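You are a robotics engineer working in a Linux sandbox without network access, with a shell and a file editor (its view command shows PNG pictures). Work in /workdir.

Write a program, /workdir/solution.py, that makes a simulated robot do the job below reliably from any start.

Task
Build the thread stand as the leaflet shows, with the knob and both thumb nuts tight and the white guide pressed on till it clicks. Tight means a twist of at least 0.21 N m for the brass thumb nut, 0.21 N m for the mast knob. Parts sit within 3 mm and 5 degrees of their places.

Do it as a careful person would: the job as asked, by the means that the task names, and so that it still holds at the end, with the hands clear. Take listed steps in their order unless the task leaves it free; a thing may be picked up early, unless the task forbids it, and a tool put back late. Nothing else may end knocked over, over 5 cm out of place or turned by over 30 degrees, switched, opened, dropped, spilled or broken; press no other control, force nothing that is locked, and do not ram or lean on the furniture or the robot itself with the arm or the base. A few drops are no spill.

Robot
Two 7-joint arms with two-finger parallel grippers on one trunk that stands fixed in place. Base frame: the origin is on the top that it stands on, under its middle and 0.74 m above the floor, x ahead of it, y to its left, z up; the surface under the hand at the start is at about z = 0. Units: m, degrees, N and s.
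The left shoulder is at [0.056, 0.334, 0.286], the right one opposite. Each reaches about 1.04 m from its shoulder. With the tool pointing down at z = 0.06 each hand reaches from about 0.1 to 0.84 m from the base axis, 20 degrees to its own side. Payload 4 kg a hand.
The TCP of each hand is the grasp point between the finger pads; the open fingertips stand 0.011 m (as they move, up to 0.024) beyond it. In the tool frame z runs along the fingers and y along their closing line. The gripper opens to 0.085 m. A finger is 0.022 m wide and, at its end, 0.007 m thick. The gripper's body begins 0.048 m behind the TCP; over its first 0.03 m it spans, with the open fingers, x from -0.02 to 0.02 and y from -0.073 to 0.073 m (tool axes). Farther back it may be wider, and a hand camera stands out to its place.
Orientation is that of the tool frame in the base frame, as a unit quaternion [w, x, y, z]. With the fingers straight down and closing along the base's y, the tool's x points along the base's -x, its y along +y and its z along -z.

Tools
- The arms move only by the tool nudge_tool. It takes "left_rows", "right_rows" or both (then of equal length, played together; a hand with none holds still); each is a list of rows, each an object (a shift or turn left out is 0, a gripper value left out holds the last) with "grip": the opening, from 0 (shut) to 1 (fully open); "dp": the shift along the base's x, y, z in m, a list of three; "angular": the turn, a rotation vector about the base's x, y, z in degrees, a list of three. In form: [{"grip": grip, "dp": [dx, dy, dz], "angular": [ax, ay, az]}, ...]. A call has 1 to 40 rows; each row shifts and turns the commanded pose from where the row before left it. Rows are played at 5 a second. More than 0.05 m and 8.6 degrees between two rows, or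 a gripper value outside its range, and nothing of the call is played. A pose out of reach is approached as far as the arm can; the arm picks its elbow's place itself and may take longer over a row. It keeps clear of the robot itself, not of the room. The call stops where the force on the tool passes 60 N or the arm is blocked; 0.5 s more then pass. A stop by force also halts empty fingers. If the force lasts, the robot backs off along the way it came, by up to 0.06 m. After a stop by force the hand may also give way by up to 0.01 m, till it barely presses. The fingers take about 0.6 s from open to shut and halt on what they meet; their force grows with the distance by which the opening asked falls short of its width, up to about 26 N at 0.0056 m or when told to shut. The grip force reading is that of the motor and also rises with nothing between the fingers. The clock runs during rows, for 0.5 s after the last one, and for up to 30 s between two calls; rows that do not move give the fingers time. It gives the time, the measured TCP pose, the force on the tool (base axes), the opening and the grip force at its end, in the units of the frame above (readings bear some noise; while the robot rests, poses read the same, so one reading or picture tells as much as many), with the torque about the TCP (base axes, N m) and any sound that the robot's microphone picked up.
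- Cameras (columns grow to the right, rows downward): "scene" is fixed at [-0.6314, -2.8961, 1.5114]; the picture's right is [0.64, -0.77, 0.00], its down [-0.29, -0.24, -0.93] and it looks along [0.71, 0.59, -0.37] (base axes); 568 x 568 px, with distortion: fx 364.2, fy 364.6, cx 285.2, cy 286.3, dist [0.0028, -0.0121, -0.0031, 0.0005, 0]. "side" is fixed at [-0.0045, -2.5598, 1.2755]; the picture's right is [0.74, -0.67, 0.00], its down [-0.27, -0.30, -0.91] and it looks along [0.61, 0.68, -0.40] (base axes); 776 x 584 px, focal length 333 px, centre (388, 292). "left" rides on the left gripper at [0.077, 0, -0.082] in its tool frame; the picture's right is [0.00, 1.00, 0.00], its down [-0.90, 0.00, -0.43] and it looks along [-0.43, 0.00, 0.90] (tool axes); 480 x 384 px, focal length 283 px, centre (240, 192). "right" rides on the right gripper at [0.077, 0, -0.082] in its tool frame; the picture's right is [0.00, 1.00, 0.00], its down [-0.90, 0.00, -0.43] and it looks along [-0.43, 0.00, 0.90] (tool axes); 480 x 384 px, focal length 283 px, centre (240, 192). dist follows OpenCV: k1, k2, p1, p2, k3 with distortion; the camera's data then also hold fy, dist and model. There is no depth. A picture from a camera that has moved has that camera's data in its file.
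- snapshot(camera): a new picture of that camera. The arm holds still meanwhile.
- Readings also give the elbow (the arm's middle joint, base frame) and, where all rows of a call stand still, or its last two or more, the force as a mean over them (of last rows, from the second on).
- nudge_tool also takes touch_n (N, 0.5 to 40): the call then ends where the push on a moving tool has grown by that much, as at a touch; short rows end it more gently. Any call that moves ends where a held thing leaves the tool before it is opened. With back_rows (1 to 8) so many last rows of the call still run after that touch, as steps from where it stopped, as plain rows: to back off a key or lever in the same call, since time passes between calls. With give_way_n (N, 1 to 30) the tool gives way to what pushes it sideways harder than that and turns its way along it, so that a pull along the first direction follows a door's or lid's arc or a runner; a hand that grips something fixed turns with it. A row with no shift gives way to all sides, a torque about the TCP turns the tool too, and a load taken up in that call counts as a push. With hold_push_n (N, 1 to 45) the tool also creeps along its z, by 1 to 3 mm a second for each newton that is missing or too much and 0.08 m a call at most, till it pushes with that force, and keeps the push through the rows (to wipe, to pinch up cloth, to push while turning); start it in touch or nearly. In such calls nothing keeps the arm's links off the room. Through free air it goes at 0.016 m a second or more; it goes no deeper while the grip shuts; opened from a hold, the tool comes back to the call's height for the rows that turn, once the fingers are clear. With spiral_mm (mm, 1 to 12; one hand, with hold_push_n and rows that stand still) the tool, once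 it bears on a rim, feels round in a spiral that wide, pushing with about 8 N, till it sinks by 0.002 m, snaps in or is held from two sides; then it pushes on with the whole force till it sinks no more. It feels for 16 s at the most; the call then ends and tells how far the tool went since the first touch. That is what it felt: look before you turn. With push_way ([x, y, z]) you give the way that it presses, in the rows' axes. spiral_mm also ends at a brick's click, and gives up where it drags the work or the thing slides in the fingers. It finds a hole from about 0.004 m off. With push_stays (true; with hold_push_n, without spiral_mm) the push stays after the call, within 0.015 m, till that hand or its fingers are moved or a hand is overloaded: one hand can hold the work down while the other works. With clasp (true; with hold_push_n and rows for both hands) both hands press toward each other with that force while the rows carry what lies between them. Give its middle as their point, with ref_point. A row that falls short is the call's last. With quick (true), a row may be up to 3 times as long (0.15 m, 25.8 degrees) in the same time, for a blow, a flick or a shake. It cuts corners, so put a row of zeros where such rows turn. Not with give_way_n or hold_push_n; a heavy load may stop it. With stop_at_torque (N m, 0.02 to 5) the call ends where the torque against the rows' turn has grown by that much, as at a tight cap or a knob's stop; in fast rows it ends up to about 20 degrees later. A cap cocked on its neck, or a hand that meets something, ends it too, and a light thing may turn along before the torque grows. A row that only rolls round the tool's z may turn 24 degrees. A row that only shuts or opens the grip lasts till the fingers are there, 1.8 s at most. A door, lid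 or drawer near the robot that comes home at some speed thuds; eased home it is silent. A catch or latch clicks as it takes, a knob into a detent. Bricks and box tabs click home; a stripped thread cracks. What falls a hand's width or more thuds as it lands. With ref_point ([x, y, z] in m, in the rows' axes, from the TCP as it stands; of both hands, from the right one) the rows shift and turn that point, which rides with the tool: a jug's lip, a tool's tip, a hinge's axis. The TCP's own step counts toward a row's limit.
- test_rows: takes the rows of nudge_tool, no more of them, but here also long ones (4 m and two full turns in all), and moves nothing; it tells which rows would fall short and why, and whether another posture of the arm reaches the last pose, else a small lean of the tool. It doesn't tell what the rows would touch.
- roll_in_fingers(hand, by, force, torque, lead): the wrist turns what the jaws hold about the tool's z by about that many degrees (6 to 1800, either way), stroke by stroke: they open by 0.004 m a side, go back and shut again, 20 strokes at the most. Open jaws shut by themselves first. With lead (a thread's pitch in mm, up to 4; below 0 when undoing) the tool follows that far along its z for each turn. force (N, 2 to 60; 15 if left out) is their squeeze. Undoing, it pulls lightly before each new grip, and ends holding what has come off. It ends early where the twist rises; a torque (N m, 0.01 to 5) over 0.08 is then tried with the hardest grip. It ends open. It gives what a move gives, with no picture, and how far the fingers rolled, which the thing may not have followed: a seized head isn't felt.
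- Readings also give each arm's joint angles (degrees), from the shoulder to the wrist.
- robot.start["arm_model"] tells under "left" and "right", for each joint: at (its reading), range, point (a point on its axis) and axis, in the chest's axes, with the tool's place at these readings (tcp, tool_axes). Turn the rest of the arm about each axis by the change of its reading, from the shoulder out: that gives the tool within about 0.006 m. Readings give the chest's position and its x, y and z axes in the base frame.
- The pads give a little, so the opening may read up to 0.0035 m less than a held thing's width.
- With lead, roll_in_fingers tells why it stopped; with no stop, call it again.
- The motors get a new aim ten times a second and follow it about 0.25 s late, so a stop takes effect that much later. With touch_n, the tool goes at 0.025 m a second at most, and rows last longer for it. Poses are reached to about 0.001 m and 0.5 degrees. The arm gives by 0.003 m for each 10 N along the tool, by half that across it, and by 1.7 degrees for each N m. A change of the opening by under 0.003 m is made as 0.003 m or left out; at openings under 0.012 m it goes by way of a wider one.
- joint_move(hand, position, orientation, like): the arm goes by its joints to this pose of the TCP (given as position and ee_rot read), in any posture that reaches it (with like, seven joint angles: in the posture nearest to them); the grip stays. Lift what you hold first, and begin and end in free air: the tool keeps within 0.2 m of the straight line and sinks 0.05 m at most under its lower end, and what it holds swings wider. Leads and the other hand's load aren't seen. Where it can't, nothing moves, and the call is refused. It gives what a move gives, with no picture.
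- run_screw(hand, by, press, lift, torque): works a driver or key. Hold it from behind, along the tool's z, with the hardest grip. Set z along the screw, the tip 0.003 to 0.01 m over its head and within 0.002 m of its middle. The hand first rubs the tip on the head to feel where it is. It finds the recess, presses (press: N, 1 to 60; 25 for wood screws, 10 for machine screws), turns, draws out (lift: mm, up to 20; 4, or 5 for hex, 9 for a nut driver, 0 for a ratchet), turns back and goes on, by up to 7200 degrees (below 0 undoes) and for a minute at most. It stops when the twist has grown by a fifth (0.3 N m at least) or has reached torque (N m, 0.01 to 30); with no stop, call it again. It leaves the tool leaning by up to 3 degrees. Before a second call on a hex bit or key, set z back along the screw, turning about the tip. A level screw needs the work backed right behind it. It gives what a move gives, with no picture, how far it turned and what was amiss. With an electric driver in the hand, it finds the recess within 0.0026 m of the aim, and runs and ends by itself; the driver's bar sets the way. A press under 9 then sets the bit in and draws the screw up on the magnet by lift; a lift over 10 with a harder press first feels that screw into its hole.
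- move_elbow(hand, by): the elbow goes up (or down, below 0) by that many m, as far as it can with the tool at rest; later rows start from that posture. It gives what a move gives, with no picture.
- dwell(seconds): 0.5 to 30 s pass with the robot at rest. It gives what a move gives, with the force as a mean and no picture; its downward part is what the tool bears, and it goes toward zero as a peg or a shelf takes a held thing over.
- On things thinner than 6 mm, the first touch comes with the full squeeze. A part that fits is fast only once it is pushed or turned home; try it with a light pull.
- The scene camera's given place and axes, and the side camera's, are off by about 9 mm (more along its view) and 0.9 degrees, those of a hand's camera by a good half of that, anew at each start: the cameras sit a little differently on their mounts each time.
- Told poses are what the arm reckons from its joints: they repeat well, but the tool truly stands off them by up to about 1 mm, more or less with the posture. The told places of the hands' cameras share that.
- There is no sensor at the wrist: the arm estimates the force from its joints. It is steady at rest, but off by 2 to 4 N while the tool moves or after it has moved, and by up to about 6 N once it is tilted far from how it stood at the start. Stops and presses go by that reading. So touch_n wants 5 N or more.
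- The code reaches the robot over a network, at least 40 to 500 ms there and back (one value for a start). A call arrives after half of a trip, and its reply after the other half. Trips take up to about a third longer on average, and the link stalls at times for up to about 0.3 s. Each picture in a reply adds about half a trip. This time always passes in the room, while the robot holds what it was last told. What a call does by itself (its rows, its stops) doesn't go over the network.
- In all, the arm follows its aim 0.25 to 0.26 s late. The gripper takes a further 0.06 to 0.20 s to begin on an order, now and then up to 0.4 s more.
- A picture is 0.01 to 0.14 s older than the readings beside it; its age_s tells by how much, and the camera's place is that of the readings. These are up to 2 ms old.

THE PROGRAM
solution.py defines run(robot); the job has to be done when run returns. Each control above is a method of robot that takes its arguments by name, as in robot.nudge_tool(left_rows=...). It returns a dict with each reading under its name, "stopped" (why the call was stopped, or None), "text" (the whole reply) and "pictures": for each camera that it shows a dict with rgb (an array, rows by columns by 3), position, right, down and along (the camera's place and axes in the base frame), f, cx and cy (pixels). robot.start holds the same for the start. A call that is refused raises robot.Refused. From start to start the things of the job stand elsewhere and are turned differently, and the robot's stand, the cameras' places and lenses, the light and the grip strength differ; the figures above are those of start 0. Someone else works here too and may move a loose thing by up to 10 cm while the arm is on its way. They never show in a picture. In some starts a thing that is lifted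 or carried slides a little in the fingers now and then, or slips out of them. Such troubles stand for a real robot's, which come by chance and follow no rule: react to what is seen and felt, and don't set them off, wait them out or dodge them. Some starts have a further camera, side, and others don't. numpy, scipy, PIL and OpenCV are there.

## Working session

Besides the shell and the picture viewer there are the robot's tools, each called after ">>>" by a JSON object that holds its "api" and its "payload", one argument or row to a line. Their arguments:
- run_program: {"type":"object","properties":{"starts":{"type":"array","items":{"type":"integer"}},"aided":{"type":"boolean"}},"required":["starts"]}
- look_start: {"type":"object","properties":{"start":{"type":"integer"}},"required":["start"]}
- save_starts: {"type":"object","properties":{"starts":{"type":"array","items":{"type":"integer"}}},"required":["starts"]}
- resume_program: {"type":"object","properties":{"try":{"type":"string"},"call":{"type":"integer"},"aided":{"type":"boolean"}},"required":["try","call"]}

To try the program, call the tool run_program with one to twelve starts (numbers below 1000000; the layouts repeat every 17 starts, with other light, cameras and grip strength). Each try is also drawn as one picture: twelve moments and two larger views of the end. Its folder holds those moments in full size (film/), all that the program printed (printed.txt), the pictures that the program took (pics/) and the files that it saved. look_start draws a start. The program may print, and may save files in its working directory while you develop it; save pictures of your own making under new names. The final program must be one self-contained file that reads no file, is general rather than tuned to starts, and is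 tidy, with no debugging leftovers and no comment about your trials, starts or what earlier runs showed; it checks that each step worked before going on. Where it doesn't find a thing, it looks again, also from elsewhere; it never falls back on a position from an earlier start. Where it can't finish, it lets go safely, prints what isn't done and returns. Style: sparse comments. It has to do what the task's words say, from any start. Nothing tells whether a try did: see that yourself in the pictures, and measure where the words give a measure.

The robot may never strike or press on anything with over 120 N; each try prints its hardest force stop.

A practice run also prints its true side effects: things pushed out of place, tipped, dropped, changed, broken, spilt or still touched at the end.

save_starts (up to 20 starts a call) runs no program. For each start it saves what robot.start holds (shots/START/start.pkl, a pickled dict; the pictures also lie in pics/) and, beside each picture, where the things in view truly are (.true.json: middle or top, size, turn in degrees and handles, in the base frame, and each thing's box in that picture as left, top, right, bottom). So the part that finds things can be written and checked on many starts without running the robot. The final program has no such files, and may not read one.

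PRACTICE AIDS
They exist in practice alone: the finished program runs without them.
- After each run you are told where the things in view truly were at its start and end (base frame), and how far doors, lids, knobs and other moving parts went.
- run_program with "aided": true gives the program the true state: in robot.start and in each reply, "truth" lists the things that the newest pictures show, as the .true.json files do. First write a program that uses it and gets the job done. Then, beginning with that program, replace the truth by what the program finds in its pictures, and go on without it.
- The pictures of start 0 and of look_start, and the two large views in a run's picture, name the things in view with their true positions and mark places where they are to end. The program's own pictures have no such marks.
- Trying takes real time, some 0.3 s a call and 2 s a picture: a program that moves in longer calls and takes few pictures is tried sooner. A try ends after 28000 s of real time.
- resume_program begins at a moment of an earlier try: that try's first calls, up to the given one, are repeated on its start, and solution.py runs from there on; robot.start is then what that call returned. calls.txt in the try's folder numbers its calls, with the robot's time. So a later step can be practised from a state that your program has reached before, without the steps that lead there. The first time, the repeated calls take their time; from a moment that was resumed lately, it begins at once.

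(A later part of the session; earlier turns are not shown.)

```bash
cd /workdir && cat src/d_view.py src/e_arm.py
```

```text
# ---------------------------------------------------------------- pictures

def sample(image, uv):
    flat = uv.reshape(len(uv), -1, 2).astype(np.float32)
    values = cv2.remap(image, flat, None, cv2.INTER_CUBIC, borderMode=cv2.BORDER_REPLICATE)
    return values.reshape(uv.shape[:-1] + image.shape[2:])


def robust_step(J, r, weight, scale, offset, sigma):
    """One Gauss-Newton step under a Cauchy loss and a Gaussian prior."""
    x = np.zeros(len(sigma))
    for _ in range(6):
        Jw = J.T * weight / (1 + ((r - J @ x) / scale) ** 2)
        x = np.linalg.solve(Jw @ J + np.diag(sigma ** -2.0), Jw @ r - offset / sigma ** 2)
    return x


class View:
    def __init__(self, picture, arm):
        self.arm, self.tool, self.width = arm, arm.pose, arm.width
        self.rgb, self.f = np.asarray(picture['rgb']), picture['f']
        self.centre = np.array([picture['cx'], picture['cy']]) - 0.5
        U, _, V = np.linalg.svd(np.column_stack([picture[k] for k in ('right', 'down', 'along')]))
        self.told = Pose(picture['position'], U @ V)
        self.image = cv2.GaussianBlur(16 * np.sqrt(self.rgb.astype(np.float32) + 8), (0, 0), 0.7)
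        gx, gy = (cv2.Scharr(self.image, -1, *d, scale=1 / 32) for d in ((1, 0), (0, 1)))
        xx, yy, xy = (gx * gx).sum(2), (gy * gy).sum(2), (gx * gy).sum(2)
        self.grain = np.sqrt(np.percentile(xx + yy, 40))
        self.lie = np.dstack([xx - yy, 2 * xy]) / (xx + yy + (2.5 * self.grain) ** 2)[..., None]
        logs = np.log(cv2.GaussianBlur(self.rgb.astype(np.float32), (0, 0), 0.9) + 4)
        self.colour = logs - logs[..., 1:2] * np.float32([1, 0, 1])
        self.colour = self.colour[..., [0, 2, 1]]
        self.remount()
        self.mask_fingers()

    def project(self, P):
        q = self.camera.local(P)
        return self.f * q[..., :2] / q[..., 2:].clip(0.01) + self.centre

    def ray(self, uv):
        d = (np.asarray(uv) - self.centre) / self.f
        return unit(np.concatenate([d, np.ones_like(d[..., :1])], -1)) @ self.camera.R.T

    def at_height(self, uv, z):
        d, eye = self.ray(uv), self.camera.p
        return eye + d * (z - eye[2]) / d[..., 2:].clip(max=-0.05)

    def remount(self):
        self.camera = self.told * self.arm.mount

    def mask_fingers(self):
        self.free = np.zeros(self.rgb.shape[:2], np.uint8)
        self.free[3:-3, 3:-3] = 1
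        for corners in Boxes(fingers(self.width, self.width)).corners:
            hull = cv2.convexHull(np.round(self.project(self.tool(corners))).astype(np.int32))
            cv2.fillConvexPoly(self.free, hull, 0)
        self.free = cv2.erode(self.free, np.ones((5, 5), np.uint8))

    def pick(self, image, uv):
        pixel = np.round(uv).astype(int)
        return image[pixel[..., 1].clip(0, image.shape[0] - 1), pixel[..., 0].clip(0, image.shape[1] - 1)]

    def sees(self, P, others=()):
        seen = self.pick(self.free, self.project(P)) > 0
        if seen.any() and others:
            eye = self.camera.p
            middles = np.array([thing.middle for thing in others]) - eye
            misses = (middles ** 2).sum(1) - ((unit(P[seen] - eye) @ middles.T) ** 2).max(0)
            for thing, miss in zip(others, misses):
                if miss < thing.shape.radius ** 2:
                    seen &= ~thing.shape.hides(thing.pose.local(P), thing.pose.local(eye))
        return seen

    def hull(self, shape, pose):
        return cv2.convexHull(self.project(pose(shape.hull)).astype(np.float32))[:, 0]

    def outline(self, shape, pose, others=(), held=False):
        """The visible edges: their points, pixels and image normals, and the share that is in sight."""
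        eye = self.camera.p
        spacing = max(2 * norm(eye - pose(shape.middle)) / self.f, shape.radius / 30)
        P, T, N = shape.outline(pose.local(eye), spacing)
        P, T = pose(P), T @ pose.R.T
        seen = (abs(self.project(P) - self.centre) < self.centre - 3).all(1) if held else self.sees(P, others)
        if shape is BARE_PLATE:
            seen &= N.any(1)
        P, T = P[seen], T[seen]
        uv = self.project(P)
        return P, uv, unit(self.project(P + 1e-4 * T) - uv)[:, ::-1] * [1, -1], seen.sum() / max(1, len(seen))

    def agreement(self, uv, n):
        """How well the picture's edges lie along these: 1 at best, about 0 by chance. Rare directions count more."""
        twice = np.c_[n[:, 0] ** 2 - n[:, 1] ** 2, 2 * n[:, 0] * n[:, 1]]
        weight = 1.1 - twice @ twice.sum(0) / max(1, len(n))
        return (self.pick(self.lie, uv) * twice).sum(-1) @ weight / (weight.sum() + 1e-9)

    def slide(self, shape, pose, others, span, held=False):
        """The best agreement as the outline slides by up to span times its size, and that shift."""
        _, uv, n, _ = self.outline(shape, pose, others, held)
        if len(uv) < 8:
            return 0, np.zeros(2)
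        reach = min(16, round(span * self.size(shape, pose.p)))
        shifts = grid(*[np.arange(-reach, reach + 1, 1 + reach // 7)] * 2)
        few = slice(None, None, 1 + len(uv) // 120)
        scores = self.agreement(uv[few] + shifts[:, None], n[few])
        return scores.max(), shifts[scores.argmax()]

    def tinted(self, kind, colour):
        low, high = (kind.tint.T + self.arm.wood).astype(np.float32)
        return (np.minimum(colour - low, high - colour) / np.float32([0.04, 0.04, 0.2]) + 0.5).clip(0, 1).min(-1)

    def size(self, shape, point):
        return self.f * shape.radius / norm(point - self.camera.p)

    def free_of(self, leaflet):
        return cv2.fillConvexPoly(self.free.copy(), np.round(self.hull(leaflet.shape, leaflet.pose)).astype(np.int32), 0)

    def bars(self, kind, free):
        """The pixels and bearings at which two straight edges run side by side, as far apart and as long as the part."""
        along, across = np.arange(-60, 61) * 5 * MM, np.arange(-200, 201) * 1.5 * MM
        plane, found = grid(along, across, [0]).reshape(len(along), -1, 3), []
        reach = abs(along[40:81, None])
        kernel = (reach < 0.046) / 19 - (reach > 0.069) * 0.05
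        for yaw in range(0, 180, 3):
            frame = Pose(self.at_height(self.centre, 0.02), turn(EZ, yaw))
            uv = self.project(frame(plane))
            x, y = unit(np.gradient(uv, axis=0)).transpose(2, 0, 1)
            edge = (self.pick(self.lie, uv) * np.dstack([y * y - x * x, -2 * x * y])).sum(-1) * self.pick(free, uv)
            line = cv2.dilate(cv2.filter2D(edge.clip(0) ** 2, -1, kernel), np.ones((1, 3)))
            pair = np.max([np.minimum(np.roll(line, k, 1), np.roll(line, -k, 1))
                           for k in round(kind.width / (3 * MM)) + np.arange(3)], 0)
            peaks = (pair >= cv2.dilate(pair, np.ones((21, 21)))) & (pair > 0.2)
            found += [(-score, yaw, *pixel) for score, pixel in zip(pair[peaks], uv[peaks])]
        bars = []
        for _, yaw, *pixel in sorted(found):
            if all(norm(other - pixel) > 20 or abs(wrap(yaw - way, 180)) > 20 for other, way in bars):
                bars.append((np.array(pixel), yaw))
        return bars

    def spots(self, kind, free):
        """The pixels round which the picture has most of this kind's colour."""
        tint = self.tinted(kind, self.colour) * free
        size = self.size(kind.shape, self.at_height(self.centre, 0.02)) / 2
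        tint = cv2.resize(tint, None, fx=0.5, fy=0.5, interpolation=cv2.INTER_AREA)
        peak = cv2.GaussianBlur(tint, (0, 0), 0.4 * size) - 0.8 * cv2.GaussianBlur(tint, (0, 0), size)
        rows, cols = np.nonzero((peak >= cv2.dilate(peak, np.ones((int(size) | 1,) * 2))) & (peak > 0.09))
        return [(pixel, None) for pixel in 2 * np.c_[cols, rows][np.argsort(-peak[rows, cols])] + 0.5]

    def cover(self, kind, pose, slide=0):
        """How well the kind's colour fills its silhouette and ends there, at the best shift (in its own sizes)."""
        hull = self.hull(kind.shape, pose)
        hull = np.vstack([hull, hull[:1]])
        arc = np.r_[0, np.cumsum(norm(np.diff(hull, axis=0)))]
        rim = np.column_stack([np.interp(np.arange(24) / 24 * arc[-1], arc, c) for c in hull.T])
        out = unit(np.roll(rim, -1, 0) - np.roll(rim, 1, 0))[:, ::-1] * [1, -1]
        breadth = ((rim - rim.mean(0)) * out).sum(1).min()
        rings = rim + out * breadth * np.array([-0.55, -0.2, 0.25])[:, None, None]
        ticks = np.linspace(-1, 1, 9 if slide else 1) * slide * self.size(kind.shape, pose.p)
        shifts = grid(ticks, ticks)
        uv = rings + shifts[:, None, None]
        free = self.pick(self.free, uv)
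        tint = (self.tinted(kind, self.pick(self.colour, uv)) * free).sum(2) / free.sum(2).clip(12)
        scores = tint @ ([0.2, 0.2, 0] if kind.turns else [0.5, 0.5, -0.8]) - 1e-4 * norm(shifts)
        return scores.max(), shifts[scores.argmax()]

    def offsets(self, uv, n, reach, mix):
        """How far along each normal the nearest strong edge lies, and how much it counts."""
        s = np.arange(-reach - 1, reach + 1.01, 0.5)
        line, side = uv[:, None] + s[:, None] * n[:, None], n[:, None, ::-1] * [1, -1]
        profile = sum(sample(self.image, line + k * side) for k in (-1, 0, 1)) @ mix / 3
        slope = norm(profile[:, 2:] - profile[:, :-2])
        before, here, after = slope[:, :-2], slope[:, 1:-1], slope[:, 2:]
        merit = np.sqrt(here) * ((here >= before) & (here > after)) * np.exp(-0.5 * (s[2:-2] / reach) ** 2)
        best = np.arange(len(uv)), merit.argmax(1)
        a, b, c = before[best], here[best], after[best]
        offset = s[2:-2][best[1]] + (0.25 * (a - c) / (a - 2 * b + c - 1e-6)).clip(-0.5, 0.5)
        return offset, (merit[best] > 0) * b ** 2 / (b ** 2 + (3 * self.grain) ** 2)

    def match(self, shape, pose, reach, others=(), held=False):
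        """Edge points, the pixels that each moves per metre, their offsets and their weights."""
        P, uv, n, _ = self.outline(shape, pose, others, held)
        if len(P) < 8:
            return np.zeros((0, 3)), np.zeros((0, 3)), np.zeros(0), np.zeros(0)
        mix = np.array([[1], [-1], [0]]) if shape is BARE_PLATE else np.eye(3)
        offset, weight = self.offsets(uv, n, reach, mix)
        q = self.camera.local(P)
        gain = np.c_[n, -(n * q[:, :2]).sum(1) / q[:, 2]] * self.f / q[:, 2:]
        return P, gain @ self.camera.R.T, offset, weight * min(8, 300 / len(P))


def fit(shape, seed, views, shift, tilt, frame=np.eye(3), reaches=(3, 2, 1.5), others=(), held=False, start=None):
    """Fits a pose to the edges; shift (mm) and tilt (degrees) tell how far it may leave seed along frame's axes."""
    pivot = seed.local(views[0].tool.p) if held else shape.middle
    sigma = np.r_[np.broadcast_to(shift, 3) * MM, np.radians(np.broadcast_to(tilt, 3))] + 1e-7
    pose = start or seed
    for reach in reaches:
        centre = pose(pivot)
        P, gain, r, weight = map(np.concatenate, zip(*[v.match(shape, pose, reach, others, held) for v in views]))
        J = np.c_[gain @ frame, np.cross(P - centre, gain) @ frame]
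        offset = np.r_[(centre - seed(pivot)) @ frame, np.radians(rotation_vector(pose.R @ seed.R.T)) @ frame]
        x = robust_step(J, r, weight, reach / 3, offset, sigma)
        pose = pose.turned(cv2.Rodrigues(frame @ x[3:])[0], centre).shifted(frame @ x[:3])
    return pose


def fit_held(shape, hold, view):
    """How a held part sits in the tool's frame. One view tells no depth, so it is taken to have slid only if it
    plainly has, and then downward or along the fingers."""
    tool, seeds = view.tool, []
    slides = np.vstack([np.outer(np.arange(-9, 16) * MM, way) for way in (EZ, -tool.R[2] * [1, 0, 1])])
    for pitch in range(-21, 22, 3):
        swung = hold.turned(turn(EY, pitch), np.zeros(3))
        P, _, n, _ = view.outline(shape, tool * swung, held=True)
        scores = view.agreement(view.project(P[::2] + (slides @ tool.R.T)[:, None]), n[::2])
        scores -= 12 * norm(slides) + 0.006 * abs(pitch)
        seeds.append((scores.max(), swung.shifted(slides[scores.argmax()])))
    frame = tool.R @ turn(EY, -43)
    near, far = (fit(shape, tool * seed, [view], (0.6, 0.15, 0.1), (0.3, 1, 0.3), frame, held=True)
                 for seed in (hold, max(seeds, key=lambda s: s[0])[1]))
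    P, uv, n, _ = view.outline(shape, near, held=True)
    apart = abs(((view.project(far(near.local(P))) - uv) * n).sum(1)).mean()
    gain = view.agreement(*view.outline(shape, far, held=True)[1:3]) - view.agreement(uv, n)
    return tool.inv() * (far if apart > 1.6 and gain > 0.15 else near)


# ---------------------------------------------------------------- the arms

UPPER_ARM, FOREARM, HAND = 0.4208, 0.3143, 0.3095
LIMITS = np.array([(-160, 160), (-50, 118), (14, 143), (-165, 165), (8, 114), (-166, 166)])
FULL_OPENING = 0.085
STROKE = 130  # degrees of roll either way in screwing
GIVE = 0.3 * MM  # per newton along the tool
LENS = Pose((0.077, 0, -0.082), turn(EY, -25.5) @ turn(EZ, 90))
HAND_BODY = [(-22, 22, -38, 38, -80, -48), (-41, 41, -41, 41, -110, -80, 36), (-46, 46, -46, 46, -350, -110, 44),
             (55, 100, -16, 16, -112, -74), (30, 80, -47, 47, -168, -112, 15), (-60, -30, -18, 18, -122, -84)]


def fingertip(width):
    """How far the fingertips stand beyond the TCP."""
    return np.sqrt(0.0575 ** 2 - (width / 2 - 0.0055) ** 2) - 0.033


def fingers(width, opening):
    """Boxes (mm) round the fingers as they go between width and opening."""
    tip, back, a, b = fingertip(width) / MM, fingertip(opening) / MM, width / 2 / MM, opening / 2 / MM
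    one = [(-11, 11, a, b + 7.5, back - 38, tip), (-9, 9, a, b + 14, back - 38, tip - 9),
           (-15, 15, a, b + 34, back - 54, tip - 36), (-20, 20, a / 2, b / 3 + 60, -80, tip - 54)]
    return one + [(x0, x1, -y1, -y0, z0, z1) for x0, x1, y0, y1, z0, z1 in one]


def rolls(pose, degrees, step=23.5):
    count = int(abs(degrees) / step) + 1
    return [pose * at(0, 0, 0, degrees * (k + 1) / count) for k in range(count)]


class Arm:
    def __init__(self, robot, hand):
        self.robot, self.hand = robot, hand
        points = np.array(robot.start['arm_model'][hand]['point']) + robot.start['chest position']
        self.shoulder = np.r_[points[0, :2], points[1, 2]]
        self.side = 1 if hand == 'left' else -1
        self.mount = Pose()
        self.wood = np.zeros(3)
        self.heard = ''
        self.read(robot.start)
        self.aim = self.pose

    def read(self, reply):
        w, x, y, z = reply[self.hand + '_ee_rot']
        self.pose = Pose(reply[self.hand + '_position'], Rotation.from_quat([x, y, z, w]).as_matrix())
        self.width = reply[self.hand + '_gripper_width']
        self.force = np.array(reply[self.hand + '_force'])
        self.joints = np.array(reply[self.hand + '_joint angles'])
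        self.heard += str(reply.get('heard') or '')
        self.reply = reply
        return reply

    def posture(self, pose):
        """The elbow-up angles that come nearest to pose: swing, lean, elbow and the wrist's three."""
        wrist = pose.p - HAND * pose.z - self.shoulder
        d = np.clip(norm(wrist), 0.15, UPPER_ARM + FOREARM - 1e-4)
        elbow = np.degrees(np.arccos((d * d - UPPER_ARM ** 2 - FOREARM ** 2) / (2 * UPPER_ARM * FOREARM)))
        rise = np.degrees(np.arccos((UPPER_ARM ** 2 + d * d - FOREARM ** 2) / (2 * UPPER_ARM * d)))
        lean = angle(wrist, EZ) - rise
        M = (turn(EZ, bearing(wrist)) @ turn(EY, lean + elbow)).T @ pose.R
        return np.array([bearing(wrist), lean, elbow, bearing(M[:, 2]), angle(M[:, 2], EZ),
                         bearing([M[2, 0], -M[2, 1]])])

    def reaches(self, pose):
        q = self.posture(pose)
        return bool(((q > LIMITS[:, 0]) & (q < LIMITS[:, 1])).all())

    def frames(self, q):
        """The tool's pose, the elbow and the wrist in posture q."""
        upper = turn(EZ, q[0]) @ turn(EY, q[1])
        lower = upper @ turn(EY, q[2])
        R = lower @ turn(EZ, q[3]) @ turn(EY, q[4]) @ turn(EZ, q[5] + 180)
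        elbow = self.shoulder + UPPER_ARM * upper[:, 2]
        wrist = elbow + FOREARM * lower[:, 2]
        return Pose(wrist + HAND * R[:, 2], R), elbow, wrist

    def present_posture(self):
        q = self.posture(self.aim)
        q[5] += 360 * round((self.side * self.joints[6] - q[5]) / 360)
        return q

    @property
    def roll(self):
        return self.present_posture()[5]

    def play(self, poses, opening=None, then=None, **options):
        """Leads the commanded pose through poses, one row each; tells why it stopped, if it did.

        The fingers go to opening in the first row, and to then in the last."""
        rows = [{'dp': (b.p - a.p).tolist(), 'angular': rotation_vector(b.R @ a.R.T).tolist()}
                for a, b in zip([self.aim, *poses], poses)]
        for row, width in ((rows[0], opening), (rows[-1], then)):
            if width is not None:
                row['grip'] = float(min(1, width / FULL_OPENING))
        for first in range(0, len(rows), 40):
            try:
                stopped = self.read(self.robot.nudge_tool(**{self.hand + '_rows': rows[first:first + 40]}, **options))['stopped']
            except self.robot.Refused as refusal:
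                self.aim = poses[first - 1] if first else self.aim
                raise Trouble(f'a move was refused: {refusal}')
            if stopped:
                self.aim = self.pose
                if 'touch_n' in options and len(poses) > 1:
                    way = unit(poses[-1].p - poses[-2].p)
                    self.aim = poses[-1].shifted(way * (way @ (self.pose.p - poses[-1].p)))
                return stopped
        self.aim = self.pose.up(-GIVE * self.force[2]) if 'hold_push_n' in options else poses[-1]

    def line(self, goal, step=0.04, degrees=8, **options):
        count = int(max(norm(goal.p - self.aim.p) / step, self.aim.degrees_to(goal) / degrees)) + 1
        return self.play([self.aim.toward(goal, (k + 1) / count) for k in range(count)], **options)

    def retrace(self, way):
        """Goes back to the start of a way that could not be followed to its end."""
        reached = np.argmin([norm(pose.p - self.aim.p) + pose.degrees_to(self.aim) * 2 * MM for pose in way])
        self.line(way[reached])
        self.reckon()
        self.play([self.aim.toward(way[reached], 0.5), *way[reached::-1]])
        self.reckon()

    def grip(self, opening):
        self.play([self.aim], opening)

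    def push(self, newtons, rows=6, **options):
        self.play([self.aim] * rows, hold_push_n=newtons, push_way=[0, 0, -1], **options)

    def reckon(self):
        """In free air the commanded pose is near the measured one; tells by how much it was thought to differ."""
        off = norm(self.pose.p - self.aim.p) + self.pose.degrees_to(self.aim) * 2 * MM
        self.aim = self.aim.toward(self.pose, 0.3 if off < 2.5 * MM else 1)
        return off

    def swing_to(self, goal):
        """Goes to goal by the joints, into the elbow-up posture."""
        q = self.posture(goal)
        like = [-self.side * q[0], q[1], 0, q[2], self.side * q[3], q[4], self.side * q[5]]
        x, y, z, w = Rotation.from_matrix(goal.R).as_quat().tolist()
        try:
            self.read(self.robot.joint_move(hand=self.hand, position=goal.p.tolist(), orientation=[w, x, y, z],
                                            like=[float(a) for a in like]))
        except self.robot.Refused:
            return False
        self.aim = self.pose if self.reply['stopped'] else goal
        return not self.reply['stopped']

    def look(self):
        self.shot = self.robot.snapshot(camera=self.hand)
        return View(self.shot['pictures'][self.hand], self)
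```

```bash
cd /workdir && cat src/f_bench.py src/g_space.py
```

```text
# ---------------------------------------------------------------- the bench

SURE = 0.5


def hunt(views, shade, half, rest, seed, spans, steps, inset):
    """Where a rectangle (posed as rest on seed) stands out most in shade; seed is shifted and turned on the bench."""
    t = np.linspace(-0.9, 0.9, 10)
    sides = [(np.c_[t, s + 0 * t, 0 * t], s * EY) for s in (-1, 1)] + [(np.c_[s + 0 * t, t, 0 * t], s * EX) for s in (-1, 1)]
    border = rest([np.vstack([P * [*half, 0] + d * inset * out for P, out in sides]) for d in (-1, 1)])
    ticks = [np.arange(-span, span + step / 2, step) for span, step in zip(spans, steps)]
    shifts = grid(ticks[0], ticks[1], [0]) @ seed.R.T
    maps = [np.where(v.free, shade(cv2.blur(v.rgb.astype(np.float32) + 8, (3, 3))), np.nan) for v in views]
    best = (-1, seed)
    for yaw in ticks[2]:
        pose = Pose(seed.p, turn(EZ, yaw) @ seed.R)
        P = pose(border) + shifts[:, None, None]
        contrast = np.array([-np.diff(v.pick(m, v.project(P)), axis=1)[:, 0] for v, m in zip(views, maps)])
        scores = (np.nansum(contrast.clip(-1, 1), 0) / np.isfinite(contrast).sum(0).clip(1)).mean(1)
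        if scores.max() > best[0]:
            best = scores.max(), pose.shifted(shifts[scores.argmax()])
    return best


def find_plate(views, seed, span):
    def green(rgb):
        return (2.5 * np.log(rgb[..., 1] / rgb[..., 0])).clip(-0.4, 0.6)
    half, rest = PLATE.half[:2], at(0, 0, 12)
    _, pose = hunt(views, green, half, rest, seed, (span, span, 90), (0.01, 0.01, 6), 0.011)
    score, pose = hunt(views, green, half, rest, pose, (0.012, 0.012, 6), (0.002, 0.002, 1), 0.005)
    return pose if score > 0.4 else None


def find_leaflet(views, board):
    def pale(rgb):
        return 2.5 * np.log(rgb[..., 2])
    half, rest = (0.21, 0.151), Pose((0, 0.0755, 0.131 - BOARD_TOP), turn(EX, 60))
    seed = board * at(0, 160, 0)
    _, pose = hunt(views, pale, half, rest, seed, (0.2, 0.05, 8), (0.008, 0.005, 2), 0.007)
    score, pose = hunt(views, pale, half, rest, pose, (0.01, 0.008, 1.5), (0.002, 0.002, 0.5), 0.004)
    return pose * rest if score > 0.2 else None


def calibrate(arm, views, plate):
    """Finds how the camera truly sits on the hand, together with the plate's pose."""
    sigma = np.r_[[0.008] * 3, np.radians([0.8] * 3), 0.02, 0.02, 0.1]
    total = np.zeros(9)
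    for reach in (14, 8, 4, 2, 1.5, 1.5):
        rows = []
        for view in views:
            P, gain, r, weight = view.match(BARE_PLATE, plate, reach)
            lens = view.camera
            rows.append((np.c_[-gain @ lens.R, -np.cross(P - lens.p, gain) @ lens.R,
                               gain[:, :2], np.cross(P - plate.p, gain)[:, 2]], r, weight))
        J, r, weight = map(np.concatenate, zip(*rows))
        x = robust_step(J, r, weight, reach / 3, total, sigma)
        total += x
        arm.mount = arm.mount * Pose(x[:3], cv2.Rodrigues(x[3:6])[0])
        for view in views:
            view.remount()
        plate = Pose(plate.p + [*x[6:8], 0], turn(EZ, np.degrees(x[8])) @ plate.R)
    for view in views:
        view.mask_fingers()
    return plate, np.mean(abs(r - J @ x) < 0.8)


def wood_colour(views, board):
    P = board(grid(np.r_[-38:-12, 13:39] / 100, np.arange(-15, 12, 2) / 100, [0]))
    return np.median(np.vstack([v.pick(v.colour, v.project(P[v.sees(P)])) for v in views]), 0)


def likeness(kind, pose, views, others):
    """How well edges and colour bear out the pose: 1 at best."""
    total, weights = 0, 0.05
    for view in views:
        _, uv, n, share = view.outline(kind.shape, pose, others)
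        if share > 0.3:
            weight = (share * 0.3 / norm(pose.p - view.camera.p)) ** 2
            total += weight * (0.7 * view.agreement(uv, n) + 0.3 * view.cover(kind, pose)[0])
            weights += weight
    return total / weights


class Bench:
    def __init__(self):
        self.board = Pose((0, 0, BOARD_TOP))
        self.base, self.rack, self.leaflet, self.stools = Thing(BASE), Thing(RACK), Thing(LEAFLET), Thing(STOOLS)
        self.parts = []

    def things(self, *but):
        return [t for t in (self.base, self.rack, self.leaflet, self.stools, *self.parts) if t.pose and t not in but]

    def floor(self, P):
        """The height of what lies under the points: the mat, the board or the base's plate."""
        u, v, _ = np.moveaxis(self.board.local(P), -1, 0)
        plate = self.base.pose is not None and (abs(self.base.pose.local(P)[..., :2]) < PLATE.half[:2]).all(-1)
        return ((abs(u) < 0.4) & (abs(v + 0.02) < 0.14)) * BOARD_TOP + plate * 13 * MM

    def settled(self, shape, pose):
        """The pose, raised or lowered till the shape rests on what is under it."""
        P = pose(shape.skin[::3])
        return pose.up(-(P[:, 2] - self.floor(P)).min())

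    def rocked(self, kind, pose):
        """A part that lies across a step tips till its middle is lowest."""
        across, middle = np.cross(pose.R @ kind.lengthwise, EZ), kind.shape.middle
        poses = [self.settled(kind.shape, pose.turned(turn(across, pitch), pose(middle))) for pitch in range(-12, 13)]
        return min(poses, key=lambda pose: pose(middle)[2])

    def refine(self, kind, pose, views, others, leaning):
        """Fits a loose part to the views; unless it is leaning, it keeps its tilt."""
        upward = pose.R.T @ EZ
        for reach in (4, 3, 2, 1.5):
            seed = pose if leaning else pose.turned(swing(pose.R @ upward, EZ), pose(kind.shape.middle))
            pose = fit(kind.shape, self.settled(kind.shape, seed), views, (10, 10, 0.6 if leaning else 0.2),
                       (8, 8, 15) if leaning else (0.7, 0.7, 15), reaches=[reach], others=others, start=pose)
        return pose

    def laid(self, kind, R, view, pixel):
        """The part, turned by R and at rest, with its middle at pixel."""
        height = 0.03
        for _ in range(2):
            pose = self.settled(kind.shape, Pose(view.at_height(pixel, height) - R @ kind.shape.middle, R))
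            height = pose(kind.shape.middle)[2]
        return pose

    def propped(self, point, radius, others):
        """Whether a step or another thing is near enough for a part to lean on."""
        step = np.ptp(self.floor(point + radius * grid((-1, 0, 1), (-1, 0, 1), [0]) @ self.board.R.T)) > 0
        return bool(step or any(norm(other.pose(other.shape.skin[::3]) - point).min() < radius for other in others))

    def guesses(self, kind, view, spot, yaw, others):
        """The resting poses in which a part best explains the patch of its colour at spot."""
        best = []
        propped = self.propped(view.at_height(spot, BOARD_TOP + kind.shape.middle[2]), kind.shape.radius + 6 * MM, others)
        for tilt in (*kind.rests, *kind.leans * propped):
            found = []
            for R in kind.attitudes(tilt, yaw):
                pixel = spot if kind.turns else spot + view.cover(kind, self.laid(kind, R, view, spot), 0.4)[1]
                pose = self.laid(kind, R, view, pixel)
                filled = view.cover(kind, pose)[0]
                if filled > 0.25 or kind.turns:
                    edges, shift = view.slide(kind.shape, pose, others, 0.25)
                    found.append((edges + filled, self.laid(kind, R, view, pixel + shift), tilt in kind.leans))
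            found.sort(key=lambda f: -f[0])
            best += found[:1] + [f for f in found if angle(f[1].z, found[0][1].z) > 90][:1]
        best += [(score, self.rocked(kind, pose), True) for score, pose, _ in best if propped and (kind.turns or abs(pose.z[2]) < 0.2)]
        return [f[1:] for f in best if f[0] > 0.6 * max(b[0] for b in best)]

    def search(self, kind, views, others):
        """Parts of this kind that the views show apart from the others, the surest first."""
        found = []
        cluster = grid((-1, 0, 1), (-1, 0, 1), [0]) * kind.width / 3
        for view in views:
            for spot, yaw in (view.bars if kind.turns else view.spots)(kind, view.free_of(self.leaflet))[:12]:
                point = view.at_height(spot, BOARD_TOP + kind.shape.middle[2])
                u, v, _ = self.board.local(point)
                known = others + [thing for thing in found if thing.score > SURE]
                on_bench = -0.56 < u < 0.49 and -0.31 < v < 0.4 and norm(point[:2]) > 0.09
                if on_bench and view.sees(point + cluster, known).mean() > 0.6:
                    fits = [self.judged(kind, *guess, view, views, others) for guess in self.guesses(kind, view, spot, yaw, others)]
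                    found += sorted(fits, key=lambda f: -f.score)[:1]
        return sorted(found, key=lambda f: -f.score)

    def judged(self, kind, pose, leaning, view, views, others):
        thing = Thing(kind, pose, leaning)
        near = [v for v in views if v is not view and v.sees(thing.middle[None], others)[0]]
        thing.views = [view] + sorted(near, key=lambda v: norm(v.camera.p - pose.p))[:3]
        thing.pose = self.refine(kind, pose, thing.views, others, leaning)
        if kind.turns == 4:
            reverse = thing.pose * Pose().turned(DOWN, kind.shape.solids[1].mid)
            thing.pose = max(thing.pose, reverse, key=lambda pose: likeness(kind, pose, thing.views, others))
        core = thing.pose(0.7 * kind.shape.skin[::7] + 0.3 * kind.shape.middle)
        overlap = max(other.shape.inside(other.pose.local(core)).mean() for other in others)
        toppling = not leaning and thing.pose(kind.shape.hull)[:, 2].min() > self.floor(thing.middle) + 5 * MM
        thing.score = likeness(kind, thing.pose, thing.views, others) - 0.03 * leaning - 0.08 * toppling - 2 * overlap
        return thing

    def revisit(self, haunt, view, others):
        """What the view shows of a part at a place where it is thought to be."""
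        if not haunt.racked:
            return self.judged(haunt.kind, haunt.pose, haunt.leaning, view, [], others)
        pose = fit(haunt.shape, haunt.pose, [view], (1.5, 1.5, 0.3), 2 if haunt.leaning else (0.7, 0.7, 2), others=others)
        thing = Thing(haunt.kind, pose, haunt.leaning, True)
        thing.score = likeness(haunt.kind, pose, [view], others) + (-0.05 if haunt.leaning else 0.1)
        return thing

    def examine(self, thing, view):
        """The ways in which a part may lie, given a near view of its place; the likeliest first."""
        kind, others = thing.kind, self.things(thing)
        yaw = bearing(thing.pose.R @ kind.lengthwise) if kind.turns else None
        guesses = [(thing.pose, thing.leaning)] + self.guesses(kind, view, view.project(thing.middle), yaw, others)
        fits = [self.judged(kind, *guess, view, [], others) for guess in guesses]
        best = max(fits, key=lambda f: f.score)
        if best.score > 0.35 and norm((best.middle - thing.middle)[:2]) < 5 * MM:
            fits = [self.judged(kind, f.pose, f.leaning, view, thing.views, others) for f in fits]
        return sorted(fits, key=lambda f: -f.score)


# ---------------------------------------------------------------- room to move

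def beads(a, b, radius):
    return np.linspace([*a, radius], [*b, radius], 2 + int(norm(np.subtract(a, b)) / 0.025))


def leg(a, b, step):
    return np.linspace(a, b, 2 + int(abs(b - a).max() / step))[1:]


def hand_boxes(width, opening=None):
    return Boxes(fingers(width, opening or width) + HAND_BODY)


class Space:
    """What one arm has to keep clear of, with the other arm at other_pose."""

    def __init__(self, bench, arm, other, other_pose, *but):
        self.bench, self.arm = bench, arm
        tool, elbow, wrist = other.frames(other.posture(other_pose))
        self.points = np.vstack([np.zeros(3)] + [t.pose(t.shape.skin) for t in bench.things(*but)])
        cells, self.cell_of = np.unique(np.round(self.points / 0.03), axis=0, return_inverse=True)
        self.cells, self.cell_of = cells * 0.03, self.cell_of.ravel()
        self.robot = np.vstack([beads((0, 0, 0), (0, 0, 1), 0.03), beads((-0.04, 0, 0.05), (0.04, 0, 0.05), 0.05),
                                beads(other.shoulder * [1, 1, 0], other.shoulder, 0.055), beads(other.shoulder, elbow, 0.07),
                                beads(elbow, wrist, 0.07), beads(wrist, tool.p, 0.1)])
        tall = self.cells[self.cells[:, 2] > 0.1]
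        self.tall = np.vstack([self.robot, np.c_[tall, np.full(len(tall), 0.015)]])
        self.foot = beads(arm.shoulder * [1, 1, 0], arm.shoulder, 0.052)

    def gap(self, frame, boxes, balls):
        corners = frame(boxes.corners)
        least = min((corners[..., 2] - self.bench.floor(corners)).min() + 2 * MM,
                    (boxes.gaps(frame.local(balls[:, :3])) - balls[:, 3]).min(), 0.02)
        near = ((self.cells > corners.min((0, 1)) - 0.035) & (self.cells < corners.max((0, 1)) + 0.035)).all(1)
        if least > 0 and near.any():
            near[near] = boxes.gaps(frame.local(self.cells[near])) < least + 0.026
            least = boxes.gaps(frame.local(self.points[near[self.cell_of]])).min(initial=least)
        return least

    def room(self, q, hand, load=None):
        """The least distance from the arm in posture q, and from its load, to anything else; 2 cm at most."""
        tool, elbow, wrist = self.arm.frames(q)
        balls = np.vstack([self.robot, self.foot, beads(self.arm.shoulder, elbow, 0.05)])
        least = self.gap(tool, hand, balls)
        for a, b in ((self.arm.shoulder, elbow), (elbow, wrist)) if least > 0 else ():
            P = self.tall[:, :3] - a
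            along = (P @ (b - a) / norm(b - a) ** 2).clip(0, 1)
            least = min(least, (norm(P - along[:, None] * (b - a)) - self.tall[:, 3]).min() - 0.05)
        if load:
            least = min(least, self.gap(tool * load[0], load[1], balls))
        return least

    def allows(self, pose, hand, margin, load=None):
        return self.arm.reaches(pose) and self.room(self.arm.posture(pose), hand, load) >= margin

    def lifted(self, q, height):
        tool, _, wrist = self.arm.frames(q)
        rise = max(0, height - tool.p[2])
        out, z = (wrist - self.arm.shoulder) * [1, 1, 0], wrist[2] + rise - self.arm.shoulder[2]
        excess = max(0, norm(out) - np.sqrt(max(0.01, 0.72 ** 2 - z * z)))
        new = self.arm.posture(tool.shifted(rise * EZ - excess * unit(out)))
        return (q + wrap(new - q)).clip(np.minimum(q, LIMITS[:, 0]), np.maximum(q, LIMITS[:, 1]))

    def route(self, first, goal, hand, load=None, lowest=0):
        """Poses that lead from posture first to goal, over or round whatever is in the way; None if there are none."""
        last = self.arm.posture(goal)
        ends = [(self.arm.frames(q)[0].p, min(self.room(q, hand, load), 0.004) - MM) for q in (first, last)]

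        def free(a, b, flare=0.03):
            path = leg(a, b, 2.4)
            for k in sorted(range(len(path)), key=lambda k: -(k & -k)):
                p = self.arm.frames(path[k])[0].p
                if self.room(path[k], hand, load) < min(0.016, *[gap + flare * norm(p - end) for end, gap in ends]):
                    return False
            return True

        lowest = max(lowest, min(p[2] for p, _ in ends))
        heights = [lowest] + [h for h in (0.1, 0.13, 0.16, 0.2, 0.24, 0.29, 0.35, 0.42, 0.5) if h > lowest]
        arches = [[first, self.lifted(first, h), self.lifted(last, h), last] for h in heights]
        stops = next((a for flare in (0.25, 0.03) for a in arches if all(free(a[k], a[k + 1], flare) for k in (1, 0, 2))), None)
        stops = stops or self.detour(arches, free)
        if not stops:
            return None
        path = np.vstack([[first] * 6, *[leg(a, b, 1.2) for a, b in zip(stops, stops[1:])], [last] * 6])
        poses = [self.arm.frames(path[k:k + 7].mean(0))[0] for k in range(len(path) - 6)]
        rows = poses[:1]
        for pose, following in zip(poses[1:], poses[2:]):
            if norm(following.p - rows[-1].p) > 0.045 or following.degrees_to(rows[-1]) > 8.3:
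                rows.append(pose)
        return rows[1:] + [goal]

    def detour(self, arches, free):
        """Grows a tree of postures from either end till the two meet, and cuts the corners of that way."""
        first, last, random = arches[0][0], arches[0][3], np.random.default_rng(0)
        trees = [[[end]] + [[end, a[k]] for a in arches if free(end, a[k])] for end, k in ((first, 1), (last, 2))]

        def nearest(tree, q):
            return min(tree, key=lambda path: norm((path[-1] - q) * [3, 3, 2, 1, 1.5, 0.3]))

        for k in range(3000):
            aim = (first + random.uniform(-0.2, 1.2) * (last - first) + random.normal(0, 30, 6)).clip(*LIMITS.T)
            path = nearest(trees[k % 2], aim)
            q = path[-1] + (aim - path[-1]) * min(1, random.uniform(4, 25) / abs(aim - path[-1]).max())
            u, v, z = self.bench.board.local(self.arm.frames(q)[0].p)
            if -0.7 < u < 0.5 and -0.45 < v < 0.35 and z < 0.5 and free(path[-1], q):
                trees[k % 2].append(path + [q])
                rest = nearest(trees[1 - k % 2], q)
                if free(q, rest[-1]):
                    way, stops = (path + [q] + rest[::-1])[::-1 if k % 2 else 1], [0]
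                    while stops[-1] < len(way) - 1:
                        ahead = range(len(way) - 1, stops[-1] + 1, -1)
                        stops.append(next((j for j in ahead if free(way[stops[-1]], way[j], 0.25)), stops[-1] + 1))
                    return [way[j] for j in stops]

    def vantages(self, target, distance, heading=None, slant=0):
        """Poses from which the camera sees target over the fingers, the handiest first."""
        now, found = self.arm.present_posture(), []
        for yaw, tilt in grid(np.arange(0, 360, 15), (0, 15, 30, 45, -15, -30)):
            R = turn(EZ, yaw + (heading or 0)) @ DOWN @ turn(EY, tilt)
            pose = Pose(target - R @ (LENS.p + distance * turn(EY, -15) @ EZ), R)
            if self.arm.reaches(pose) and pose.p[0] > 0.03:
                effort = abs(self.arm.posture(pose) - now).max() if heading is None else 2 * abs(wrap(yaw))
                found.append((effort + 2 * abs(tilt - slant), pose))
        for _, pose in sorted(found, key=lambda f: f[0]):
            if self.allows(pose, hand_boxes(FULL_OPENING), 0.018):
                yield pose
```

```bash
cd /workdir && cat src/h_plan.py src/i_scout.py
```

```text
# ---------------------------------------------------------------- grasps

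# Where on a finger's pad a part may be held, the best first: mm across the finger and back from its tip.
PAD_POINTS = [(0, 10), (0, 7), (0, 4.5), (5, 6), (-5, 6), (0, 3), (7, 4), (-7, 4), (8, 3), (-8, 3), (0, 1.4)]
HOVER = 0.014
ROOMY, TIGHT = 3 * MM, 1 * MM  # room round the hand as it takes a part


class Grasp:
    """A way to hold a part where it is so wide: the tool, turned by R in the part's frame, has that spot on its pads."""

    def __init__(self, kind, spot, wide, R, across, depth):
        self.tilt, tip = round(angle(R[:, 2], -EZ)), fingertip(wide)
        self.tool = Pose(spot - R @ [across * MM, 0, tip - depth * MM], R)
        x, y, z = self.tool.local(kind.shape.skin).T
        self.width = 2 * abs(y[(abs(x) < 11.5 * MM) & (z < tip + 0.5 * MM)]).max(initial=0)
        self.opening, self.loose = min(FULL_OPENING, self.width + 14 * MM), self.width + 9 * MM
        self.back = max(0.045, tip - z.min() + 0.02)
        self.taking, self.letting_go = hand_boxes(self.width, self.opening), hand_boxes(self.width, self.loose)
        self.mishaps = 0
        self.sound = abs(self.width - wide) < 3.5 * MM and hand_boxes(self.width + 2 * MM).gaps(np.c_[x, y, z]).min() > 0

    def snug(self):
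        grasp = copy.copy(self)
        grasp.opening, grasp.taking = self.loose, self.letting_go
        return grasp

    def moved_to(self, tool):
        grasp = copy.copy(self)
        grasp.tool = tool
        return grasp


@functools.cache
def grasps(kind):
    """All sound grasps of a kind with their costs, the best first; a short part that lies may be taken by its ends."""
    shape, options = kind.shape, []
    spots = [(8 * k, height * EZ) for k, height in enumerate(kind.holds)]
    spots += [(30, spots[0][1] + x * EX) for x in (-0.04, 0.04) if kind is GUIDE_ARM]
    for (cost, spot), tilt in itertools.product(spots, range(-135, 136, 15)):
        wide = np.ptp(shape.skin[abs(shape.skin[:, 2] - spot[2]) < 2 * MM, 1])
        options += [(cost + 0.3 * abs(tilt) + 3 * k, Grasp(kind, spot, wide, DOWN @ turn(EY, tilt), *point))
                    for k, point in enumerate(PAD_POINTS) if tilt or not point[0]]
    for k, side in itertools.product(range(3), (-90, 90)) if kind.rolls and shape.height < 0.06 else ():
        options.append((45 + 3 * k, Grasp(kind, shape.middle, shape.height, turn(EX, side) @ DOWN, *PAD_POINTS[k])))
    return sorted((option for option in options if option[1].sound), key=lambda option: option[0])


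class Goal:
    """Where a part is to go: its pose, the height at which it meets its post, and how far it may be let fall."""

    def __init__(self, shape, pose, entry=None):
        self.pose, self.final = pose, entry is not None
        self.rise = entry - pose.p[2] if self.final else 0.01
        slack = self.rise - np.clip(0.6 * shape.height, 0.012, 0.025) if self.final else 0.004 + 0.004 * (pose.z[2] < 0.7)
        self.drops = [drop * MM for drop in (0.5, 3, 7, 12) if drop * MM < max(MM, slack)]

    def haunts(self, kind):
        """Where a part that got away here may be: down on its place, or caught at the post's top, upright or cocked."""
        top = self.pose.up(self.rise)
        cocked = [top.up(-3 * MM).turned(turn(turn(EZ, side) @ EX, tilt), top.p)
                  for tilt in (8, 16, 24, 32) for side in np.arange(0, 360, 360 / tilt)]
        return [Thing(kind, pose, pose in cocked, True) for pose in (self.pose, top, *cocked)]


def spins(kind, pose):
    """The poses in which the part looks the same."""
    if kind.turns:
        return [pose * at(0, 0, 0, yaw) for yaw in np.arange(0, 360, 360 / kind.turns)]
    tilt = angle(pose.z, EZ)
    R = turn(EZ, bearing(pose.z)) @ turn(EY, tilt) if tilt > 5 else swing(EZ, pose.z)
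    return [Pose(pose.p, R @ turn(EZ, yaw)) for yaw in np.arange(0, 360, 10)]


def easiest(space, poses, grasp, hand, clearance, rise, posture, spare=0):
    """Of the part's poses, the one that leaves the hand most room, also upward and backward, for least turning."""
    arm, options = space.arm, []
    for pose in poses:
        tool = pose * grasp.tool
        slope = angle(tool.z, -EZ)
        if slope < 70 and abs(tool.R[2, 1]) < 0.7 and arm.reaches(tool):
            q = arm.posture(tool)
            strain = (8 - np.minimum(q - LIMITS[:, 0], LIMITS[:, 1] - q)).clip(0).sum()
            strain += 0.2 * max(0, spare + q[5] - LIMITS[5, 1])
            options.append((0.3 * slope + 0.04 * abs(q - posture).max() + strain, q, pose, tool))
    best = np.inf, None, None
    for effort, q, pose, tool in sorted(options, key=lambda option: option[0]):
        if effort >= best[0]:
            break
        room = space.room(q, hand)
        cost = effort + 2.5 * max(0, 10 - room / MM)
        ways = (share * way for way in (-grasp.back * tool.z, rise * EZ) for share in (1, 0.6, 0.3))
        if room >= clearance and cost < best[0] and all(space.allows(tool.shifted(d), hand, clearance) for d in ways):
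            best = cost, pose, q
    return best


def release_for(space, kind, grasp, goal, posture):
    """The cost of bringing a held part to goal, and the part's pose as it is let go."""
    best = np.inf, None
    for drop in goal.drops:
        if 1.5 * drop / MM < best[0]:
            cost, pose, _ = easiest(space, spins(kind, goal.pose.up(drop)), grasp, grasp.letting_go, MM,
                                    goal.rise + HOVER - drop, posture, 300 * (kind.screwed and goal.final))
            best = min(best, (cost + 1.5 * drop / MM, pose), key=lambda option: option[0])
    return best


class Plan:
    def __init__(self, cost, arm, grasp, pick, goal):
        self.cost, self.arm, self.grasp, self.pick, self.goal = cost, arm, grasp, pick, goal
        self.standoff = pick.shifted(-grasp.back * pick.z)


def plan_move(spaces, kind, pose, goal, steepest=135, clearance=ROOMY):
    """The easiest way for one of the arms to take a part from pose to goal; None if there is none."""
    best, poses = None, spins(kind, pose)
    if kind is SPRING:
        poses += spins(kind, pose * Pose().turned(DOWN, kind.shape.middle))
    for cost, grasp in grasps(kind):
        if best and cost > best.cost - 15:
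            break
        if goal.final and grasp.tilt > steepest * (not kind.screwed) or abs(angle(goal.pose.z, EZ) - grasp.tilt) > 65:
            continue
        cost += 10 * grasp.mishaps
        grasp = grasp if clearance >= ROOMY else grasp.snug()
        for space in spaces:
            taking, spun, q = easiest(space, poses, grasp, grasp.taking, clearance, 0.03, space.arm.present_posture())
            total = cost + taking + release_for(space, kind, grasp, goal, q)[0] if spun else np.inf
            total += 4 * (space is not spaces[0])
            if total < (best.cost if best else np.inf):
                best = Plan(total, space.arm, grasp, spun * grasp.tool, goal)
    return best


def resting_places(bench, thing, tilt):
    """Level places with room round them where a part may be put down at this tilt, the best first."""
    shape, board = thing.shape, bench.board
    cells = grid(np.arange(-40, 41), np.arange(-30, 21), [0])
    points = np.vstack([t.pose(t.shape.skin[::9]) for t in bench.things(thing)])
    room = np.array([(norm((points - p)[:, :2]) - 0.4 * points[:, 2]).min() for p in board(cells / 100)]).reshape(81, 51)
    cells = grid(np.arange(-30, 31, 2), np.arange(-22, 11, 2), [0])
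    spots, options = board(cells / 100), []
    handy = -0.25 * abs(norm(spots[:, :2]) - 0.5).clip(0.1) - 0.05 * norm(spots - bench.base.pose.p)
    for yaw in np.arange(0, 360, 45) if tilt or thing.kind.turns else [0]:
        R = board.R @ turn(EZ, yaw) @ turn(EY, tilt)
        foot = np.unique(np.round((shape.skin - shape.middle) @ R.T @ board.R * [100, 100, 0]), axis=0).astype(int)
        under = cells[:, None] + foot
        level = np.ptp(bench.floor(board((under + np.sign(foot)) / 100)), axis=1) == 0
        free = room[(under[..., 0] + 40).clip(0, 80), (under[..., 1] + 30).clip(0, 50)].min(1)
        merit = free.clip(max=0.04) + handy - 0.01 * unit(spots) @ R[:, 2] + thing.kind.turns * bench.floor(spots).clip(max=0.01)
        merit[~level | (free < 0.008) | (under[..., 1].min(1) < -23)] = -1
        for _ in range(2):
            k = merit.argmax()
            options += [(merit[k], Pose(spots[k] - R @ shape.middle, R))] * bool(merit[k] > -1)
            merit[norm(spots - spots[k]) < 0.08] = -1
    return [Goal(shape, bench.settled(shape, pose)) for _, pose in sorted(options, key=lambda option: -option[0])[:8]]


def plan_aside(spaces, thing, goal, tilts, steepest, clearance):
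    """A move to a resting place, at one of these tilts, from which the part can go on toward goal."""
    bench, kind = spaces[0].bench, thing.kind
    for tilt in tilts:
        onward = [goal] + (resting_places(bench, thing, 0)[:1] if tilt > 45 and 0 in kind.asides else [])
        failures = 0
        for rest in resting_places(bench, thing, tilt):
            first = failures < 3 and plan_move(spaces, kind, thing.pose, rest, clearance=clearance)
            failures += not first
            then = rest.pose if tilt > 45 else bench.settled(kind.shape, rest.pose * Pose(R=turn(EY, -tilt)))
            if first and (not goal or any(plan_move(spaces, kind, then, g, steepest) for g in onward[::-1])):
                return first


# ---------------------------------------------------------------- looking about

PARKED = {'right': Pose((0.38, -0.42, 0.3), turn(EZ, -15) @ DOWN), 'left': Pose((0.46, 0.58, 0.34), turn(EZ, 30) @ DOWN)}

# Looks over the bench: the aim (mm from the base's middle, along the board), the distance and the camera's side.
SURVEY = {'right': [(-120, 40, 420, -90), (-400, 30, 400, -90), (-390, -50, 400, 0), (-130, -90, 400, 90),
                    (0, 0, 270, 90), (0, 0, 270, 0), (0, 0, 270, -90)],
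          'left': [(40, 60, 420, -90), (300, 140, 400, -90), (310, -60, 400, -45), (190, -110, 400, 180),
                   (0, 0, 270, 180), (0, 0, 270, -90), (0, 0, 270, 0)]}


class Load:
    """A part in a hand; hold is its pose in the tool's frame."""

    def __init__(self, arm, thing, grasp):
        self.arm, self.thing, self.grasp, self.hold, self.width = arm, thing, grasp, grasp.tool.inv(), arm.width

    def slipped(self):
        return self.arm.width < self.width - max(5 * MM, 0.3 * self.width)


class Scout:
    def __init__(self, robot):
        self.robot, self.bench = robot, Bench()
        self.arms = {hand: Arm(robot, hand) for hand in PARKED}
        self.views, self.load = [], None

    def other(self, arm):
        return self.arms['left' if arm.hand == 'right' else 'right']

    def space(self, arm, *but):
        other = self.other(arm)
        return Space(self.bench, arm, other, PARKED[other.hand], self.load and self.load.thing, *but)

    def travel(self, arm, goal, opening=None):
        """Moves through free air; long ways lead over the top of any cone, wherever it may stand."""
        other = self.other(arm)
        if goal is not PARKED[arm.hand] and norm(other.aim.p - PARKED[other.hand].p) > 0.02:
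            self.travel(other, PARKED[other.hand])
        hand, load, hang = hand_boxes(*sorted((arm.width, opening or arm.width))), None, 0.025
        if self.load and self.load.arm is arm:
            load = self.load.hold, self.load.thing.shape.bounds
            hang = max(hang, -(self.load.hold(self.load.thing.shape.hull) @ goal.R[2]).min())
        lowest = (CONE.height + 0.02 + hang) * (norm((goal.p - arm.aim.p)[:2]) > 0.12)
        rows = self.space(arm).route(arm.present_posture(), goal, hand, load, lowest)
        if rows is None:
            raise Trouble(f'no free way for the {arm.hand} hand')
        way, stopped = [arm.aim, *rows], arm.play(rows, opening)
        if arm.reckon() > 8 * MM or stopped:
            if load and self.load.slipped():
                raise Trouble(f'the {self.load.thing.kind.name} slipped out')
            arm.retrace(way)
            raise Trouble(f'the {arm.hand} hand fell short: {stopped}')
        if goal is PARKED[arm.hand] and abs(arm.joints[2]) > 60:
            arm.swing_to(goal)

    def look(self, arm):
        if self.load:
            self.load.thing.pose = self.load.arm.pose * self.load.hold
        self.views = self.views[-19:] + [arm.look()]
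        return self.views[-1]

    def look_at(self, arm, target, distance, heading=None, slant=0):
        for pose in itertools.islice(self.space(arm).vantages(target, distance, heading, slant), 3):
            with reported():
                self.travel(arm, pose, FULL_OPENING)
                return self.look(arm)

    def wake(self):
        """Lifts both hands and brings the arms into the posture that the routes count on."""
        for arm in self.arms.values():
            arm.line(Pose([*arm.aim.p[:2], max(arm.aim.p[2], 0.36)], arm.aim.R))
        for arm in (self.arms['left'], self.arms['right']):
            for R in (turn(EZ, yaw) for yaw in (0, 90, -90)):
                if arm.swing_to(Pose(PARKED[arm.hand].up(0.04).p, R @ PARKED[arm.hand].R)):
                    break
            self.travel(arm, PARKED[arm.hand])

    def find_board(self):
        arm = self.arms['right']
        for x, y in ((0.45, 0.08), (0.5, -0.2), (0.4, 0.3), (0.25, 0)):
            view = self.look_at(arm, np.array([x, y, 0]), 0.46, 0)
            plate = view and find_plate([view], Pose((x, y, BOARD_TOP)), 0.25)
            if plate:
                away = np.sign(plate.R[:, 1] @ (self.arms['left'].shoulder - plate.p))
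                return Pose(plate.p, plate.R * [away, away, 1])
        raise Trouble('the base is not to be seen')

    def survey(self, arm, spots):
        board = self.bench.board
        views = [self.look_at(arm, board([u * MM, v * MM, 0]), distance * MM, bearing(board.R[:, 0]) + side)
                 for u, v, distance, side in spots]
        return [view for view in views if view]

    def get_bearings(self):
        bench = self.bench
        self.wake()
        bench.base.pose = bench.board = bench.rack.pose = bench.stools.pose = self.find_board()
        bench.leaflet.pose = bench.board * Pose((0, 0.225, 0.122), turn(EX, 60))
        plates = []
        for arm in self.arms.values():
            views = self.survey(arm, SURVEY[arm.hand])
            plate, share = calibrate(arm, views, find_plate(views[-3:], bench.base.pose, 0.0) or bench.base.pose)
            arm.wood = wood_colour(views, plate)
            plates.append(plate)
        bench.base.pose = bench.board = bench.rack.pose = bench.stools.pose = plates[0].toward(plates[1], 0.5)
        bench.leaflet.pose = find_leaflet(self.views, bench.board) or bench.leaflet.pose
```

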